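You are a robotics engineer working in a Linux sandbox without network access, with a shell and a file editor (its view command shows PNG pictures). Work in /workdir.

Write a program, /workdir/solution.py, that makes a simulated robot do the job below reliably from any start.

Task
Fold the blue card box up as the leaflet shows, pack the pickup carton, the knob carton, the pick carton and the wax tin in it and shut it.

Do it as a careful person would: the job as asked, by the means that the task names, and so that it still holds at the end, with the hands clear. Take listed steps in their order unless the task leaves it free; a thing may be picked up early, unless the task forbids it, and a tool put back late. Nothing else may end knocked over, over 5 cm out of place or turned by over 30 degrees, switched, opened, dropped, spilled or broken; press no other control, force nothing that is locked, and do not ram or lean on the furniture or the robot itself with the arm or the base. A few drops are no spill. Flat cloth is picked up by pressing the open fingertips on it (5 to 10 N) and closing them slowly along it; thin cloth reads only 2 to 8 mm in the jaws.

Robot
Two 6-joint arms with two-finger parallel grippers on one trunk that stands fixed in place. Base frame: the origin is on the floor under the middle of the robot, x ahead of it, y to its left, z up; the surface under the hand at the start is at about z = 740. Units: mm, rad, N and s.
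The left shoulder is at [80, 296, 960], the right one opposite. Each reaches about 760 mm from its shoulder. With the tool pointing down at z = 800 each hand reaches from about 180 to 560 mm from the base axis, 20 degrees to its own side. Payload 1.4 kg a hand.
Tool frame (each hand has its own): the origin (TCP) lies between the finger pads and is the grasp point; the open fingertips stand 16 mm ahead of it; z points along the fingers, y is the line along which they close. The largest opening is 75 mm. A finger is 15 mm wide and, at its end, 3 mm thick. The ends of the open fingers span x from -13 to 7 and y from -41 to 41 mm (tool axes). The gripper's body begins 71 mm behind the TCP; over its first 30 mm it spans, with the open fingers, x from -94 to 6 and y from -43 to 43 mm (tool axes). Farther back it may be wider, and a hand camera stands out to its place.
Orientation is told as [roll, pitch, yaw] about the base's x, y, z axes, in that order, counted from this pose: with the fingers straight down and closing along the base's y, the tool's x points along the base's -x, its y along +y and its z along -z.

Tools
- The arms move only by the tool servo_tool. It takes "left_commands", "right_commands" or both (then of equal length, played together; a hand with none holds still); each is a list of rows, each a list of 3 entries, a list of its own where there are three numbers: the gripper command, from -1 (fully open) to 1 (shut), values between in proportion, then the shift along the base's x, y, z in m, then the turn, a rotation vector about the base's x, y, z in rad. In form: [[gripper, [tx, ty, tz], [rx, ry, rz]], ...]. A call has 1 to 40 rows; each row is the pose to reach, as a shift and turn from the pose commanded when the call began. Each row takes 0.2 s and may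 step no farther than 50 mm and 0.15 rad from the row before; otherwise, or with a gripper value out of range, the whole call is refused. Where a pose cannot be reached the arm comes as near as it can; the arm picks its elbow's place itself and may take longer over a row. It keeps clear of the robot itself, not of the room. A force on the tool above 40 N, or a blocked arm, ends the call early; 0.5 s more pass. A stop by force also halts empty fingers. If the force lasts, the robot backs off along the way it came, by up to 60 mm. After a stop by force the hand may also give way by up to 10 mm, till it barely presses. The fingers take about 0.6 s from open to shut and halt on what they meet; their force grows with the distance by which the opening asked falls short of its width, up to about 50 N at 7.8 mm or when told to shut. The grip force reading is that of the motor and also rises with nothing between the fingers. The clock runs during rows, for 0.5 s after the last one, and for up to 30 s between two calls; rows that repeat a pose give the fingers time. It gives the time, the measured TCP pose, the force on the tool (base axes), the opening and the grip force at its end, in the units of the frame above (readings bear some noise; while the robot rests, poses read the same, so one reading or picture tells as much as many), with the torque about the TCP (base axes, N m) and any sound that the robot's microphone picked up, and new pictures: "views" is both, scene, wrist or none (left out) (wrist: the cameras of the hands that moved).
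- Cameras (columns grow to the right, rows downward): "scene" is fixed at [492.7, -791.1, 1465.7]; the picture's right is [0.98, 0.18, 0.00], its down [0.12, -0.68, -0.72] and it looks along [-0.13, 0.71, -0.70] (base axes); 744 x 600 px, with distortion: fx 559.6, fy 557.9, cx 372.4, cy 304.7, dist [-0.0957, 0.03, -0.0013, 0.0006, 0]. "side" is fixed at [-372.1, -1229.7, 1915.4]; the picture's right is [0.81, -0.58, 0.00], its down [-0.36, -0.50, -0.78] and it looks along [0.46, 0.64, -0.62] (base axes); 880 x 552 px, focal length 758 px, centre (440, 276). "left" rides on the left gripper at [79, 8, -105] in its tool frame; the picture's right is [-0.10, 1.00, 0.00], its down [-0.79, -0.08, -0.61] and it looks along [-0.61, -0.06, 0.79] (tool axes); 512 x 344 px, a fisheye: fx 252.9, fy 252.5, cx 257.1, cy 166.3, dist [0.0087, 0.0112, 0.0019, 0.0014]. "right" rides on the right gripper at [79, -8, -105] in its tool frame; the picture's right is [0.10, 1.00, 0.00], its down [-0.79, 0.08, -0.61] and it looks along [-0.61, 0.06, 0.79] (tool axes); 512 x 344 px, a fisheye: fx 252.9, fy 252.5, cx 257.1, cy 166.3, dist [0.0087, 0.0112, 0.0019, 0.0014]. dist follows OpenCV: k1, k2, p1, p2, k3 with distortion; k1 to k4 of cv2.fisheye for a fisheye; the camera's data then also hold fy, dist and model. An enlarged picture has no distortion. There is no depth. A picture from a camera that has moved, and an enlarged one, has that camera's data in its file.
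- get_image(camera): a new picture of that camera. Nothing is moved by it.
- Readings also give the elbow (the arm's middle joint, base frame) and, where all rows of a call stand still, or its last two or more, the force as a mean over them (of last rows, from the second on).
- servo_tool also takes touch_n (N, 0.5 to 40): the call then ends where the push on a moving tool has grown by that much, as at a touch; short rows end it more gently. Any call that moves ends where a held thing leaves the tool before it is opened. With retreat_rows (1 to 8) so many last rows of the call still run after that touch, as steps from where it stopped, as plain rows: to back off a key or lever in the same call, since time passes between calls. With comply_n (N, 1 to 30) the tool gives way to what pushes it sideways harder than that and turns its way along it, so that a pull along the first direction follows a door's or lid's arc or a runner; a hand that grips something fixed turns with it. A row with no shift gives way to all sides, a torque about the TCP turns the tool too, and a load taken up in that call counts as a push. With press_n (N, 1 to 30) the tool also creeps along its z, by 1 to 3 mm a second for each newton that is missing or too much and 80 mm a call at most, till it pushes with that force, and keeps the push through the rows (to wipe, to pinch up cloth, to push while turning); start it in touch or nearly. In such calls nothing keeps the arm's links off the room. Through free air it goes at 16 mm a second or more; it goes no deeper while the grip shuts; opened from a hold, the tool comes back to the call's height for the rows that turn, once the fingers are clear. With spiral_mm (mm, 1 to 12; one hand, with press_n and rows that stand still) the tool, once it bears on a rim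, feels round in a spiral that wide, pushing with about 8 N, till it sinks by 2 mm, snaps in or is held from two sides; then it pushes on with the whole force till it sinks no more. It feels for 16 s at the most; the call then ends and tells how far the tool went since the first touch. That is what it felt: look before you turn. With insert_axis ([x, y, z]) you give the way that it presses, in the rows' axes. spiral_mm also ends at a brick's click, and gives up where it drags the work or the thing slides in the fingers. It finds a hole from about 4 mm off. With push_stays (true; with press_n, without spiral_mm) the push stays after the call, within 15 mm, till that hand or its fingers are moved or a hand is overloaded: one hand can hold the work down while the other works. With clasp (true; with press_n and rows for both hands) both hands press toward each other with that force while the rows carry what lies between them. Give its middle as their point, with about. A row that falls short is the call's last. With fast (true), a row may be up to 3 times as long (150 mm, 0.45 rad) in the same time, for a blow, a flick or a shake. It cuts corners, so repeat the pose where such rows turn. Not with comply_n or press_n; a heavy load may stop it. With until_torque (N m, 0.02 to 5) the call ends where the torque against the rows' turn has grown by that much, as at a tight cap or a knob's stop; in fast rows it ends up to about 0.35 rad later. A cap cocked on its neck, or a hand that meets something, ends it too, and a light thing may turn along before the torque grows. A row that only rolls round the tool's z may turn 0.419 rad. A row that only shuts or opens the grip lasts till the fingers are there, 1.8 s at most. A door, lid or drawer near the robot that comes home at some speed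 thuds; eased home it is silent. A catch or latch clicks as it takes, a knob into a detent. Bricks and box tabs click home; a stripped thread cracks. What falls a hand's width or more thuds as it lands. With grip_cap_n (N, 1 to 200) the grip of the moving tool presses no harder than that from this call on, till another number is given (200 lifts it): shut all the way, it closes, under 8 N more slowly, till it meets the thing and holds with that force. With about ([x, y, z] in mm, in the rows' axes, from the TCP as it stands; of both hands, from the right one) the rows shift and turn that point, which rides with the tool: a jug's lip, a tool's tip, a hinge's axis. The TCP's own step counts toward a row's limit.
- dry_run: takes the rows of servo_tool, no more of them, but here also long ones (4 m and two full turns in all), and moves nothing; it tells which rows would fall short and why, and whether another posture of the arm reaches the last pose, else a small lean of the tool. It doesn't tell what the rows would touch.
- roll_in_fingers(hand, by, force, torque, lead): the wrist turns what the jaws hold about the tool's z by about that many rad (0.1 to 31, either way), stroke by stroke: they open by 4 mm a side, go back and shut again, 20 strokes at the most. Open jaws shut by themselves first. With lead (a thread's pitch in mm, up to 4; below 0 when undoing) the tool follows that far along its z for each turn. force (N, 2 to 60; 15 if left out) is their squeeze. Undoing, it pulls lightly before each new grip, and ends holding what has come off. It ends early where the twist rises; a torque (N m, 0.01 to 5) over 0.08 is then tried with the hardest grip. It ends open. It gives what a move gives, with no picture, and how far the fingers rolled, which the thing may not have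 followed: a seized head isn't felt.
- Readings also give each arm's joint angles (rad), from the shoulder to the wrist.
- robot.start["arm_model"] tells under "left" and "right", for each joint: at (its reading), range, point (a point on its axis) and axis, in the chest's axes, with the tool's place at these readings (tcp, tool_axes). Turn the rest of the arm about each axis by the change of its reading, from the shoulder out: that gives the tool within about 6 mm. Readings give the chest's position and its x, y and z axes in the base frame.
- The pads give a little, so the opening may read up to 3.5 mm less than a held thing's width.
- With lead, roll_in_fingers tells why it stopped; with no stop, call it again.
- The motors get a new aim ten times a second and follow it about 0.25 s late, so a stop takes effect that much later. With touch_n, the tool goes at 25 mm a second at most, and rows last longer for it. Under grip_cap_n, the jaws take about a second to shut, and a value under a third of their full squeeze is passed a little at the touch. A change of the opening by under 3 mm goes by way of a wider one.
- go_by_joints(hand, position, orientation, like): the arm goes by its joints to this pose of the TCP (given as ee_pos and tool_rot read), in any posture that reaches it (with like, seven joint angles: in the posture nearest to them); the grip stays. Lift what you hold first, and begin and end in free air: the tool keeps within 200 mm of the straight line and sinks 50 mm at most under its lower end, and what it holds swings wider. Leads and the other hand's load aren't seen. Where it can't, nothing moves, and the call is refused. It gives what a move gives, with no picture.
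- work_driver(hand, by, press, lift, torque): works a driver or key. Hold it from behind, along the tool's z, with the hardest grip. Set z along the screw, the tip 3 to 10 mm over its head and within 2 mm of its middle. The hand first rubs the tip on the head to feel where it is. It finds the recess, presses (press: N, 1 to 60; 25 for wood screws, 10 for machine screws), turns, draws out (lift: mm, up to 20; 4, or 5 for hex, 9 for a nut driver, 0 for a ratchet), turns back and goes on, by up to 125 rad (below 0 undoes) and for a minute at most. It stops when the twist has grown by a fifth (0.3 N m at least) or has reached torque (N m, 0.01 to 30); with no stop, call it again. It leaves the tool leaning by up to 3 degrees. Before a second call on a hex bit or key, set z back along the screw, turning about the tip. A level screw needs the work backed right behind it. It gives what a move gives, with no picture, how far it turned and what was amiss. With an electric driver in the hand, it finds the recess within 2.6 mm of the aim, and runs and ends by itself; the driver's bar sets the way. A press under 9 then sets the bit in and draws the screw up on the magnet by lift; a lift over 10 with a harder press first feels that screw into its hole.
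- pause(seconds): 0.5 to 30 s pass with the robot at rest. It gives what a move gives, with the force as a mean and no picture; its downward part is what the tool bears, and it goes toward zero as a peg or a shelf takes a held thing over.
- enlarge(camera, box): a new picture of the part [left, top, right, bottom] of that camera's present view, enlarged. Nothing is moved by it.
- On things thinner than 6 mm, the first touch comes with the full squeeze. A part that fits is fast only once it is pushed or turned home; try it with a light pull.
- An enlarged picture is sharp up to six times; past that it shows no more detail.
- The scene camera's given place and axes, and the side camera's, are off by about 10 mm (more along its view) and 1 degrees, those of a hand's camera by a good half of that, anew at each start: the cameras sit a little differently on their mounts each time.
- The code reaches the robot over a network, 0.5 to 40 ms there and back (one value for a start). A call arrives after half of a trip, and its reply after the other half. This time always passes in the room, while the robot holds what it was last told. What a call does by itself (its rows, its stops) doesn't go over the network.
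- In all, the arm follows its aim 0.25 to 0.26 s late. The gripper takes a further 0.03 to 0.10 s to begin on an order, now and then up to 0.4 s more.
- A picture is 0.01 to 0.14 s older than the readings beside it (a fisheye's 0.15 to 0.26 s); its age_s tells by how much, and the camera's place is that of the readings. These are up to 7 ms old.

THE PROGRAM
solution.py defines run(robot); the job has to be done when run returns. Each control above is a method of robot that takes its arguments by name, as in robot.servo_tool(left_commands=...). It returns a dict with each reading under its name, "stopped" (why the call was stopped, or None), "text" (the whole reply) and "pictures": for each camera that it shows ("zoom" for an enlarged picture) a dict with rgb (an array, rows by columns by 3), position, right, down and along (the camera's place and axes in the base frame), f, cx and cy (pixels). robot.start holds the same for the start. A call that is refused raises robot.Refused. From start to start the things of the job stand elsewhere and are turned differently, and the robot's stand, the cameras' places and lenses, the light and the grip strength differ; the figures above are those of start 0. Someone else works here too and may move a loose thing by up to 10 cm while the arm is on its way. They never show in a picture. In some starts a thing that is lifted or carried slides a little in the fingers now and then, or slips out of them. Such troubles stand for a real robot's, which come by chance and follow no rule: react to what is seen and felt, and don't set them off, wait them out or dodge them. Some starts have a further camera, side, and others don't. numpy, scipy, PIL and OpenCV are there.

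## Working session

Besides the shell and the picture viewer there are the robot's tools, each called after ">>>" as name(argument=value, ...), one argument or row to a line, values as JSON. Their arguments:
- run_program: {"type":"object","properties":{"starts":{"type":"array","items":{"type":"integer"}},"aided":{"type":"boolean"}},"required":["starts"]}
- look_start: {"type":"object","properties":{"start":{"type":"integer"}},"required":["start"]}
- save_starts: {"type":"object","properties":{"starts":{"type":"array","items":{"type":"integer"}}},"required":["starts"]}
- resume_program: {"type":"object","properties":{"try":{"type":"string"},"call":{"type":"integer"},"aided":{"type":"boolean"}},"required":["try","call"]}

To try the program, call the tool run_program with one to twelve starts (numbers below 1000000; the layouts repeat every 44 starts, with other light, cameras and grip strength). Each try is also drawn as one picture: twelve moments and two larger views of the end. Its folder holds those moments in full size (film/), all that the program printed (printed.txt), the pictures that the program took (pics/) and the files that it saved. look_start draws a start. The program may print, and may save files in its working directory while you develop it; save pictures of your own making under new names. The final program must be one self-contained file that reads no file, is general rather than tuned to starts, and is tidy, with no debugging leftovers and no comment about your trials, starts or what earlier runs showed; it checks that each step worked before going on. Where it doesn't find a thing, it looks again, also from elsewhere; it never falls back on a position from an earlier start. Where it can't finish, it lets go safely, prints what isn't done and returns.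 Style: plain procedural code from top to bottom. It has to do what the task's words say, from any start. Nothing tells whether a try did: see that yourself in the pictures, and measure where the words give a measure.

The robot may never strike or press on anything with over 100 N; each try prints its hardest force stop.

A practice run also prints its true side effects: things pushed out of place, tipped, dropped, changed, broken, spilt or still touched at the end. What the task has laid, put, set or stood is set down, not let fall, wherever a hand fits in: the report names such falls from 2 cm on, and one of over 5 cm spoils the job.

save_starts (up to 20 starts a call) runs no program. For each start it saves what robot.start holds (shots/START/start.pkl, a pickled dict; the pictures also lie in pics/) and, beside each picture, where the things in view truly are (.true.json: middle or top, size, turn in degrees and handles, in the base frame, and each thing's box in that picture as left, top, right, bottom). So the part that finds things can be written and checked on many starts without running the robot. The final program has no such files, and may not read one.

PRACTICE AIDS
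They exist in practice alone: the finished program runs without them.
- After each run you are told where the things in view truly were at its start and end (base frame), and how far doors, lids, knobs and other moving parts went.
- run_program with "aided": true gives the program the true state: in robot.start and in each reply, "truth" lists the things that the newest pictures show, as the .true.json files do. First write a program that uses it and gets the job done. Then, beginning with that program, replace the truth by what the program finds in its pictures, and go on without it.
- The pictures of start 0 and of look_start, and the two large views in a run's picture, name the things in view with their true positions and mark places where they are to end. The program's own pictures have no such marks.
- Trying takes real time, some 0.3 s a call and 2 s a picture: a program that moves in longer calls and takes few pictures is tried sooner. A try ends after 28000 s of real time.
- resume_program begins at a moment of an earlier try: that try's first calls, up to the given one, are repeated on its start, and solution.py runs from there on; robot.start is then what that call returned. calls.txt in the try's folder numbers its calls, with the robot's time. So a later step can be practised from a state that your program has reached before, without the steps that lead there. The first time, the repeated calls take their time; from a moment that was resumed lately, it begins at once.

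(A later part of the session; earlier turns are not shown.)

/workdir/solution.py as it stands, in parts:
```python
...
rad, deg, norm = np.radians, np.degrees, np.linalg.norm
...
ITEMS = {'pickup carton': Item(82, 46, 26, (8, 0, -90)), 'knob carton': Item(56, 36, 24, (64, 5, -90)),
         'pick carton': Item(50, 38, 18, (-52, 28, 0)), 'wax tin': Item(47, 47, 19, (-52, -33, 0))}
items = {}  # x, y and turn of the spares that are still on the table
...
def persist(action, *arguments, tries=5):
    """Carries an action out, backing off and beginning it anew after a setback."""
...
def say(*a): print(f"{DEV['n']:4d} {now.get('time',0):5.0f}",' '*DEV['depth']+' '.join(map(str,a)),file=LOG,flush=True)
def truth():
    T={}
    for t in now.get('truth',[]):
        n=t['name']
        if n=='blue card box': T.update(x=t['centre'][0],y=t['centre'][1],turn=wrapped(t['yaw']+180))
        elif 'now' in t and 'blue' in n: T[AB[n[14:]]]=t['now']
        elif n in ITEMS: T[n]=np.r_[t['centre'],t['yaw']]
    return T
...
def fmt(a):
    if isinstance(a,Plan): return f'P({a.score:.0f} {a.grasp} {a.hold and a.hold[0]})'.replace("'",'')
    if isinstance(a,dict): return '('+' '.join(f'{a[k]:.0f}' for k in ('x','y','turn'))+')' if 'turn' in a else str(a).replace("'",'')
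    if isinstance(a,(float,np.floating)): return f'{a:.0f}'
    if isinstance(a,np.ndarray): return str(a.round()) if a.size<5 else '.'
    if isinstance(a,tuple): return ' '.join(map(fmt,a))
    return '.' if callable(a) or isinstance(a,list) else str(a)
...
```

```bash
cd /workdir/dev; cat build.py; cat > x/far.py <<'E'
def far_ones():
    for name in ITEMS:
        d=norm(items[name][:2]-[60,300])
        if d>560 or items[name][0]<260:
            persist(put_aside,name)
            say('after',name,fmt(items[name]),fmt(truth().get(name)))
STEPS=[STEPS[0],('far',far_ones)]
E
python3 build.py log far; tail -3 ../solution.py; grep -n TIGHT /tmp/mock{2,3,4,6,17,18}.txt
```

```text
"""build.py [dev suffix | stop=K | from=RUN:K ...]: concatenates the sources (and dev suffixes) into solution.py"""
import sys,glob,base64,pickle
src=''.join(open(f).read() for f in sorted(glob.glob('/workdir/dev/src/[0-9]_*.py'))).rstrip()+'\n'
for a in sys.argv[1:]:
    if a.startswith('stop='): src+=f"DEV['stop']={a[5:]}\n"
    elif a.startswith('from='):
        run,k=a[5:].split(':'); raw=open(f'/workdir/runs/{run}/state{k}.pkl','rb').read(); print('resume at call',pickle.loads(raw)['n'])
        src+=f"DEV['resume']={base64.b64encode(raw)!r}\n"
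        L=pickle.load(open(f'/workdir/runs/{run}/lenses.pkl','rb')); L={h:{k:v for k,v in L[h].items() if k not in ('rays','circle')} for h in L}
        src+=f"DEV['lenses']={base64.b64encode(pickle.dumps(L))!r}\n"
    else: src+='\n'+open(f'/workdir/dev/x/{a}.py').read()
open('/workdir/solution.py','w').write(src)
            persist(put_aside,name)
            say('after',name,fmt(items[name]),fmt(truth().get(name)))
STEPS=[STEPS[0],('far',far_ones)]
/tmp/mock2.txt:80: 257   486      TIGHT left ['hold_down', 'travel'] arm 20 stand 64 joint -3.0
/tmp/mock3.txt:81: 264   512      TIGHT left ['hold_down', 'travel'] arm 20 stand 64 joint -3.0
/tmp/mock4.txt:80: 256   502      TIGHT left ['hold_down', 'travel'] arm 20 stand 64 joint -3.0
/tmp/mock6.txt:80: 257   547      TIGHT left ['hold_down', 'travel'] arm 20 stand 64 joint -3.0
/tmp/mock17.txt:81: 265   549      TIGHT left ['hold_down', 'travel'] arm 20 stand 64 joint -3.0
/tmp/mock18.txt:80: 255   490      TIGHT left ['hold_down', 'travel'] arm 20 stand 64 joint -3.0
```

```bash
cd /workdir/dev; ls; wc -l src/*; cat x/far.py; ls runs 2>/dev/null | tail -5; ls /workdir /workdir/runs | tail -30
```

```text
build.py
camutil.py
chk.py
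coll.py
e1.py
e10.py
e11.py
e12.py
e13.py
e14.py
e15.py
e16.py
e17.py
e18.py
e19.py
e2.py
e20.py
e21.py
e22.py
e23.py
e24.py
e25.py
e26.py
e27.py
e28.py
e29.py
e3.py
e30.py
e4.py
e5.py
e6.py
e7.py
e8.py
e9.py
ed.py
evitem.py
evstudy.py
flatfit.py
kin.py
lg.sh
lib0.py
lib1.py
lib2.py
mk.py
mock.py
mock2.py
mockall.sh
mont.py
off.py
plan.py
showitem.py
spheres.pkl
src
src_0720
stations.py
synth.py
t1.py
t2.py
t3.py
t4.py
t5.py
t6.py
t7.py
t8.py
x
   162 src/1_arm.py
   110 src/2_box.py
   199 src/3_ways.py
   245 src/4_plan.py
   288 src/5_motion.py
   448 src/6_sight.py
   167 src/7_table.py
   157 src/8_look.py
   754 src/9_steps.py
  2530 total
def far_ones():
    for name in ITEMS:
        d=norm(items[name][:2]-[60,300])
        if d>560 or items[name][0]<260:
            persist(put_aside,name)
            say('after',name,fmt(items[name]),fmt(truth().get(name)))
STEPS=[STEPS[0],('far',far_ones)]
085_start7
086_start10
086_start12
086_start3
086_start5
087_start0
087_start10
087_start5
087_start7
088_start0
089_start0
090_start0
091_start0
091_start10
091_start5
091_start7
092_start0
092_start10
092_start3
092_start7
093_start10
094_start10
095_start0
095_start2
095_start3
095_start5
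096_start4
096_start46
096_start47
096_start6
```

>>> run_program(
  starts=[3,6,17,18],
  aided=true,
)

```text
start 3: the program ran to its end; ended at 99 s after 53 calls; force stops 0; side effects: none; picture: runs/097_start3/film.png
truly, at the start (base frame, mm): blue card box middle [419.0, -141.0, 741.0], turned -172.0 degrees; pickup carton middle [705.0, 116.0, 753.0], turned 42.0 degrees; blue card box inside top [419.0, -143.0, 743.0], turned -172.0 degrees; knob carton middle [550.0, 100.0, 752.0], turned -147.0 degrees; pick carton middle [442.0, 144.0, 749.0], turned -76.0 degrees; wax tin middle [535.0, 191.0, 749.0], turned 53.0 degrees; red thumb nut middle [453.0, 470.0, 813.0], turned -90.0 degrees; white spacer middle [453.0, 470.0, 802.0], turned -93.0 degrees; blue card box right side middle [292.0, -160.0, 741.0], turned to -0.0 degrees (shut 90.0, open 0.0); crank middle [453.0, 435.0, 805.0], turned -90.0 degrees; blue card box right front ear middle [277.0, -53.0, 741.0], turned to -0.0 degrees (shut 90.0, open 0.0); rusty roller middle [453.0, 470.0, 778.0], turned -90.0 degrees; blue card box right back ear middle [308.0, -266.0, 741.0], turned to 0.0 degrees (shut 90.0, open 0.0); small black nut middle [476.0, 503.0, 779.0], turned -90.0 degrees; blue card box front wall middle [403.0, -34.0, 741.0], turned to -0.0 degrees (shut 90.0, open 0.0); brass guide roller middle [476.0, 503.0, 767.0], turned -90.0 degrees
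truly, at the end (base frame, mm): blue card box middle [419.0, -141.0, 741.0], turned -172.0 degrees; pickup carton middle [730.0, 92.0, 753.0], turned 34.0 degrees; blue card box inside top [419.0, -143.0, 743.0], turned -172.0 degrees; knob carton middle [549.0, 100.0, 752.0], turned -148.0 degrees; pick carton middle [442.0, 144.0, 749.0], turned -76.0 degrees; wax tin middle [535.0, 191.0, 749.0], turned 53.0 degrees; blue card box lid flap middle [463.0, -448.0, 741.0], turned to -0.0 degrees (shut 90.0, open 0.0); blue card box lid middle [449.0, -350.0, 741.0], turned to -0.0 degrees (shut 90.0, open 0.0); blue card box left lid wing middle [566.0, -337.0, 741.0], turned to 0.0 degrees (shut 90.0, open 0.0); blue card box right lid wing middle [333.0, -370.0, 741.0], turned to 0.0 degrees (shut 90.0, open 0.0); blue card box back wall middle [434.0, -248.0, 741.0], turned to -0.0 degrees (shut 90.0, open 0.0); tailpiece nut middle [433.0, -609.0, 747.0], turned -90.0 degrees; blue card box left back ear middle [561.0, -230.0, 741.0], turned to 0.0 degrees (shut 90.0, open 0.0); gold dome knob middle [373.0, -609.0, 749.0], turned -90.0 degrees; blue card box right back ear middle [308.0, -266.0, 741.0], turned to 0.0 degrees (shut 90.0, open 0.0); blue card box inner wall middle [395.0, 24.0, 741.0], turned to 0.0 degrees (shut 90.0, open 0.0)
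truly, parts that move: blue card box right side turns from 90 (shut) to 0 (open) degrees: -0 at the start, -0 to -0 on the way, -0 at the end; blue card box right front ear turns from 90 (shut) to 0 (open) degrees: -0 at the start, -0 to -0 on the way, -0 at the end; blue card box right back ear turns from 90 (shut) to 0 (open) degrees: 0 at the start, 0 to 0 on the way, 0 at the end; blue card box front wall turns from 90 (shut) to 0 (open) degrees: -0 at the start, -0 to -0 on the way, -0 at the end; blue card box right lid wing turns from 90 (shut) to 0 (open) degrees: 0 at the start, 0 to 0 on the way, 0 at the end; blue card box lid flap turns from 90 (shut) to 0 (open) degrees: -0 at the start, -0 to -0 on the way, -0 at the end; blue card box lid turns from 90 (shut) to 0 (open) degrees: -0 at the start, -0 to -0 on the way, -0 at the end; blue card box back wall turns from 90 (shut) to 0 (open) degrees: -0 at the start, -0 to -0 on the way, -0 at the end
FAILED in 1 the pickup carton is out of reach

start 6: the program ran to its end; ended at 111 s after 51 calls; force stops 0; side effects: none; picture: runs/097_start6/film.png
truly, at the start (base frame, mm): blue card box middle [441.0, -173.0, 741.0], turned 165.0 degrees; pickup carton middle [636.0, 118.0, 753.0], turned -121.0 degrees; blue card box inside top [441.0, -175.0, 743.0], turned 165.0 degrees; knob carton middle [379.0, 177.0, 752.0], turned -48.0 degrees; pick carton middle [463.0, 88.0, 749.0], turned 125.0 degrees; wax tin middle [539.0, 195.0, 749.0], turned -45.0 degrees; blue card box right side middle [317.0, -140.0, 741.0], turned to -0.0 degrees (shut 90.0, open 0.0); blue card box right back ear middle [290.0, -244.0, 741.0], turned to 0.0 degrees (shut 90.0, open 0.0); blue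 card box right front ear middle [346.0, -36.0, 741.0], turned to -0.0 degrees (shut 90.0, open 0.0); new roller middle [438.0, 260.0, 758.0], turned -70.0 degrees; blue card box back wall middle [413.0, -278.0, 741.0], turned to -0.0 degrees (shut 90.0, open 0.0); blue card box front wall middle [469.0, -69.0, 741.0], turned to -0.0 degrees (shut 90.0, open 0.0); blue card box right lid wing middle [272.0, -350.0, 741.0], turned to 0.0 degrees (shut 90.0, open 0.0); blue card box inner wall middle [485.0, -12.0, 741.0], turned to 0.0 degrees (shut 90.0, open 0.0); blue card box wall top middle [477.0, -40.0, 741.0], turned to 0.0 degrees (shut 90.0, open 0.0); crank middle [453.0, 385.0, 805.0], turned -90.0 degrees
truly, at the end (base frame, mm): blue card box middle [441.0, -173.0, 741.0], turned 165.0 degrees; pickup carton middle [340.0, 300.0, 753.0], turned 109.0 degrees; blue card box inside top [441.0, -175.0, 743.0], turned 165.0 degrees; knob carton middle [379.0, 177.0, 752.0], turned -48.0 degrees; pick carton middle [463.0, 88.0, 749.0], turned 125.0 degrees; wax tin middle [536.0, 195.0, 749.0], turned -43.0 degrees; blue card box right lid wing middle [272.0, -350.0, 741.0], turned to 0.0 degrees (shut 90.0, open 0.0); crank middle [434.0, 391.0, 805.0], turned -123.0 degrees; red thumb nut middle [453.0, 420.0, 813.0], turned -90.0 degrees; blue card box lid flap middle [361.0, -473.0, 741.0], turned to -0.0 degrees (shut 90.0, open 0.0); blue card box lid middle [386.0, -378.0, 741.0], turned to -0.0 degrees (shut 90.0, open 0.0); white spacer middle [453.0, 420.0, 802.0], turned -111.0 degrees; rusty roller middle [453.0, 420.0, 778.0], turned -122.0 degrees; blue card box right back ear middle [290.0, -244.0, 741.0], turned to 0.0 degrees (shut 90.0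, open 0.0); small black nut middle [476.0, 387.0, 779.0], turned -90.0 degrees; small black nut middle [476.0, 453.0, 779.0], turned -90.0 degrees
truly, parts that move: blue card box right side turns from 90 (shut) to 0 (open) degrees: -0 at the start, -0 to -0 on the way, -0 at the end; blue card box right back ear turns from 90 (shut) to 0 (open) degrees: 0 at the start, 0 to 0 on the way, 0 at the end; blue card box right front ear turns from 90 (shut) to 0 (open) degrees: -0 at the start, -0 to -0 on the way, -0 at the end; blue card box back wall turns from 90 (shut) to 0 (open) degrees: -0 at the start, -0 to -0 on the way, -0 at the end; blue card box front wall turns from 90 (shut) to 0 (open) degrees: -0 at the start, -0 to -0 on the way, -0 at the end; blue card box right lid wing turns from 90 (shut) to 0 (open) degrees: 0 at the start, 0 to 0 on the way, 0 at the end; blue card box inner wall turns from 90 (shut) to 0 (open) degrees: 0 at the start, 0 to 0 on the way, 0 at the end; blue card box wall top turns from 90 (shut) to 0 (open) degrees: 0 at the start, 0 to 0 on the way, 0 at the end
reached 2

start 17: the program ran to its end; ended at 99 s after 48 calls; force stops 0; side effects: none; picture: runs/097_start17/film.png
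truly, at the start (base frame, mm): blue card box middle [513.0, -142.0, 741.0], turned 167.0 degrees; pickup carton middle [632.0, 100.0, 753.0], turned -79.0 degrees; blue card box inside top [513.0, -144.0, 743.0], turned 167.0 degrees; knob carton middle [525.0, 232.0, 752.0], turned 46.0 degrees; pick carton middle [339.0, 61.0, 749.0], turned 145.0 degrees; wax tin middle [420.0, 166.0, 749.0], turned 112.0 degrees; blue card box right side middle [388.0, -113.0, 741.0], turned to -0.0 degrees (shut 90.0, open 0.0); blue card box right back ear middle [364.0, -217.0, 741.0], turned to 0.0 degrees (shut 90.0, open 0.0); blue card box right front ear middle [413.0, -8.0, 741.0], turned to -0.0 degrees (shut 90.0, open 0.0); blue card box right lid wing middle [349.0, -324.0, 741.0], turned to 0.0 degrees (shut 90.0, open 0.0); blue card box back wall middle [488.0, -248.0, 741.0], turned to 0.0 degrees (shut 90.0, open 0.0); new roller middle [438.0, 310.0, 758.0], turned -70.0 degrees; blue card box front wall middle [538.0, -37.0, 741.0], turned to -0.0 degrees (shut 90.0, open 0.0); blue card box lid middle [464.0, -348.0, 741.0], turned to -0.0 degrees (shut 90.0, open 0.0); blue card box wall top middle [545.0, -8.0, 741.0], turned to 0.0 degrees (shut 90.0, open 0.0); crank middle [453.0, 435.0, 805.0], turned -90.0 degrees
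truly, at the end (base frame, mm): blue card box middle [513.0, -142.0, 741.0], turned 167.0 degrees; pickup carton middle [367.0, 254.0, 753.0], turned -76.0 degrees; blue card box inside top [513.0, -144.0, 743.0], turned 167.0 degrees; knob carton middle [525.0, 232.0, 752.0], turned 46.0 degrees; pick carton middle [339.0, 61.0, 749.0], turned 145.0 degrees; wax tin middle [420.0, 166.0, 749.0], turned 112.0 degrees; red thumb nut middle [453.0, 470.0, 813.0], turned -90.0 degrees; crank middle [453.0, 435.0, 805.0], turned -90.0 degrees; white spacer middle [453.0, 470.0, 802.0], turned -93.0 degrees; blue card box right lid wing middle [349.0, -324.0, 741.0], turned to 0.0 degrees (shut 90.0, open 0.0); rusty roller middle [453.0, 470.0, 778.0], turned -90.0 degrees; brass guide roller middle [476.0, 437.0, 767.0], turned -90.0 degrees; new roller middle [438.0, 310.0, 758.0], turned -70.0 degrees; blue card box lid flap middle [442.0, -444.0, 741.0], turned to -0.0 degrees (shut 90.0, open 0.0); brass guide roller middle [476.0, 503.0, 767.0], turned -90.0 degrees; gold dome knob middle [373.0, -609.0, 749.0], turned -90.0 degrees
truly, parts that move: blue card box right side turns from 90 (shut) to 0 (open) degrees: -0 at the start, -0 to -0 on the way, -0 at the end; blue card box right back ear turns from 90 (shut) to 0 (open) degrees: 0 at the start, 0 to 0 on the way, 0 at the end; blue card box right front ear turns from 90 (shut) to 0 (open) degrees: -0 at the start, -0 to -0 on the way, -0 at the end; blue card box right lid wing turns from 90 (shut) to 0 (open) degrees: 0 at the start, 0 to 0 on the way, 0 at the end; blue card box back wall turns from 90 (shut) to 0 (open) degrees: 0 at the start, 0 to 0 on the way, 0 at the end; blue card box front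 wall turns from 90 (shut) to 0 (open) degrees: -0 at the start, -0 to -0 on the way, -0 at the end; blue card box lid turns from 90 (shut) to 0 (open) degrees: -0 at the start, -0 to -0 on the way, -0 at the end; blue card box wall top turns from 90 (shut) to 0 (open) degrees: 0 at the start, 0 to 0 on the way, 0 at the end
reached 2

start 18: the program ran to its end; ended at 134 s after 79 calls; force stops 0; side effects: fb leaflet was pushed out of place; picture: runs/097_start18/film.png
truly, at the start (base frame, mm): blue card box middle [385.0, -188.0, 741.0], turned 160.0 degrees; pickup carton middle [690.0, 140.0, 753.0], turned 120.0 degrees; blue card box inside top [385.0, -189.0, 743.0], turned 160.0 degrees; knob carton middle [508.0, 188.0, 752.0], turned -8.0 degrees; pick carton middle [275.0, 32.0, 749.0], turned -143.0 degrees; wax tin middle [384.0, 171.0, 749.0], turned -45.0 degrees; new roller middle [388.0, 260.0, 758.0], turned -70.0 degrees; blue card box right side middle [265.0, -144.0, 741.0], turned to -0.0 degrees (shut 90.0, open 0.0); crank middle [403.0, 385.0, 805.0], turned -90.0 degrees; blue card box right front ear middle [301.0, -43.0, 741.0], turned to -0.0 degrees (shut 90.0, open 0.0); blue card box front wall middle [422.0, -86.0, 741.0], turned to -0.0 degrees (shut 90.0, open 0.0); blue card box wall top middle [432.0, -58.0, 741.0], turned to 0.0 degrees (shut 90.0, open 0.0); red thumb nut middle [403.0, 420.0, 813.0], turned -90.0 degrees; small black nut middle [426.0, 387.0, 779.0], turned -90.0 degrees; white spacer middle [403.0, 420.0, 802.0], turned -93.0 degrees; blue card box right back ear middle [228.0, -245.0, 741.0], turned to 0.0 degrees (shut 90.0, open 0.0)
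truly, at the end (base frame, mm): blue card box middle [385.0, -188.0, 741.0], turned 160.0 degrees; pickup carton middle [713.0, 127.0, 753.0], turned 97.0 degrees; blue card box inside top [385.0, -189.0, 743.0], turned 160.0 degrees; knob carton middle [508.0, 188.0, 752.0], turned -8.0 degrees; pick carton middle [275.0, 32.0, 749.0], turned -143.0 degrees; wax tin middle [384.0, 171.0, 749.0], turned -45.0 degrees; blue card box back wall middle [348.0, -290.0, 741.0], turned to -0.0 degrees (shut 90.0, open 0.0); blue card box lid middle [313.0, -386.0, 741.0], turned to -0.0 degrees (shut 90.0, open 0.0); blue card box right back ear middle [228.0, -245.0, 741.0], turned to 0.0 degrees (shut 90.0, open 0.0); blue card box right lid wing middle [202.0, -350.0, 741.0], turned to 0.0 degrees (shut 90.0, open 0.0); bender leaflet middle [759.0, 398.0, 873.0], turned -71.0 degrees; blue card box right side middle [265.0, -144.0, 741.0], turned to -0.0 degrees (shut 90.0, open 0.0); blue card box lid flap middle [280.0, -479.0, 741.0], turned to -0.0 degrees (shut 90.0, open 0.0); blue card box left lid wing middle [422.0, -430.0, 741.0], turned to 0.0 degrees (shut 90.0, open 0.0); blue card box left back ear middle [469.0, -333.0, 741.0], turned to 0.0 degrees (shut 90.0, open 0.0); blue card box left side middle [506.0, -232.0, 741.0], turned to -0.0 degrees (shut 90.0, open 0.0)
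truly, parts that move: blue card box right side turns from 90 (shut) to 0 (open) degrees: -0 at the start, -0 to -0 on the way, -0 at the end; blue card box right front ear turns from 90 (shut) to 0 (open) degrees: -0 at the start, -0 to -0 on the way, -0 at the end; blue card box front wall turns from 90 (shut) to 0 (open) degrees: -0 at the start, -0 to -0 on the way, -0 at the end; blue card box wall top turns from 90 (shut) to 0 (open) degrees: 0 at the start, 0 to 0 on the way, 0 at the end; blue card box right back ear turns from 90 (shut) to 0 (open) degrees: 0 at the start, 0 to 0 on the way, 0 at the end; blue card box lid flap turns from 90 (shut) to 0 (open) degrees: -0 at the start, -0 to -0 on the way, -0 at the end; blue card box lid turns from 90 (shut) to 0 (open) degrees: -0 at the start, -0 to -0 on the way, -0 at the end; blue card box left back ear turns from 90 (shut) to 0 (open) degrees: 0 at the start, 0 to 0 on the way, 0 at the end
FAILED in 1 the fingers did not close on the pickup carton
```

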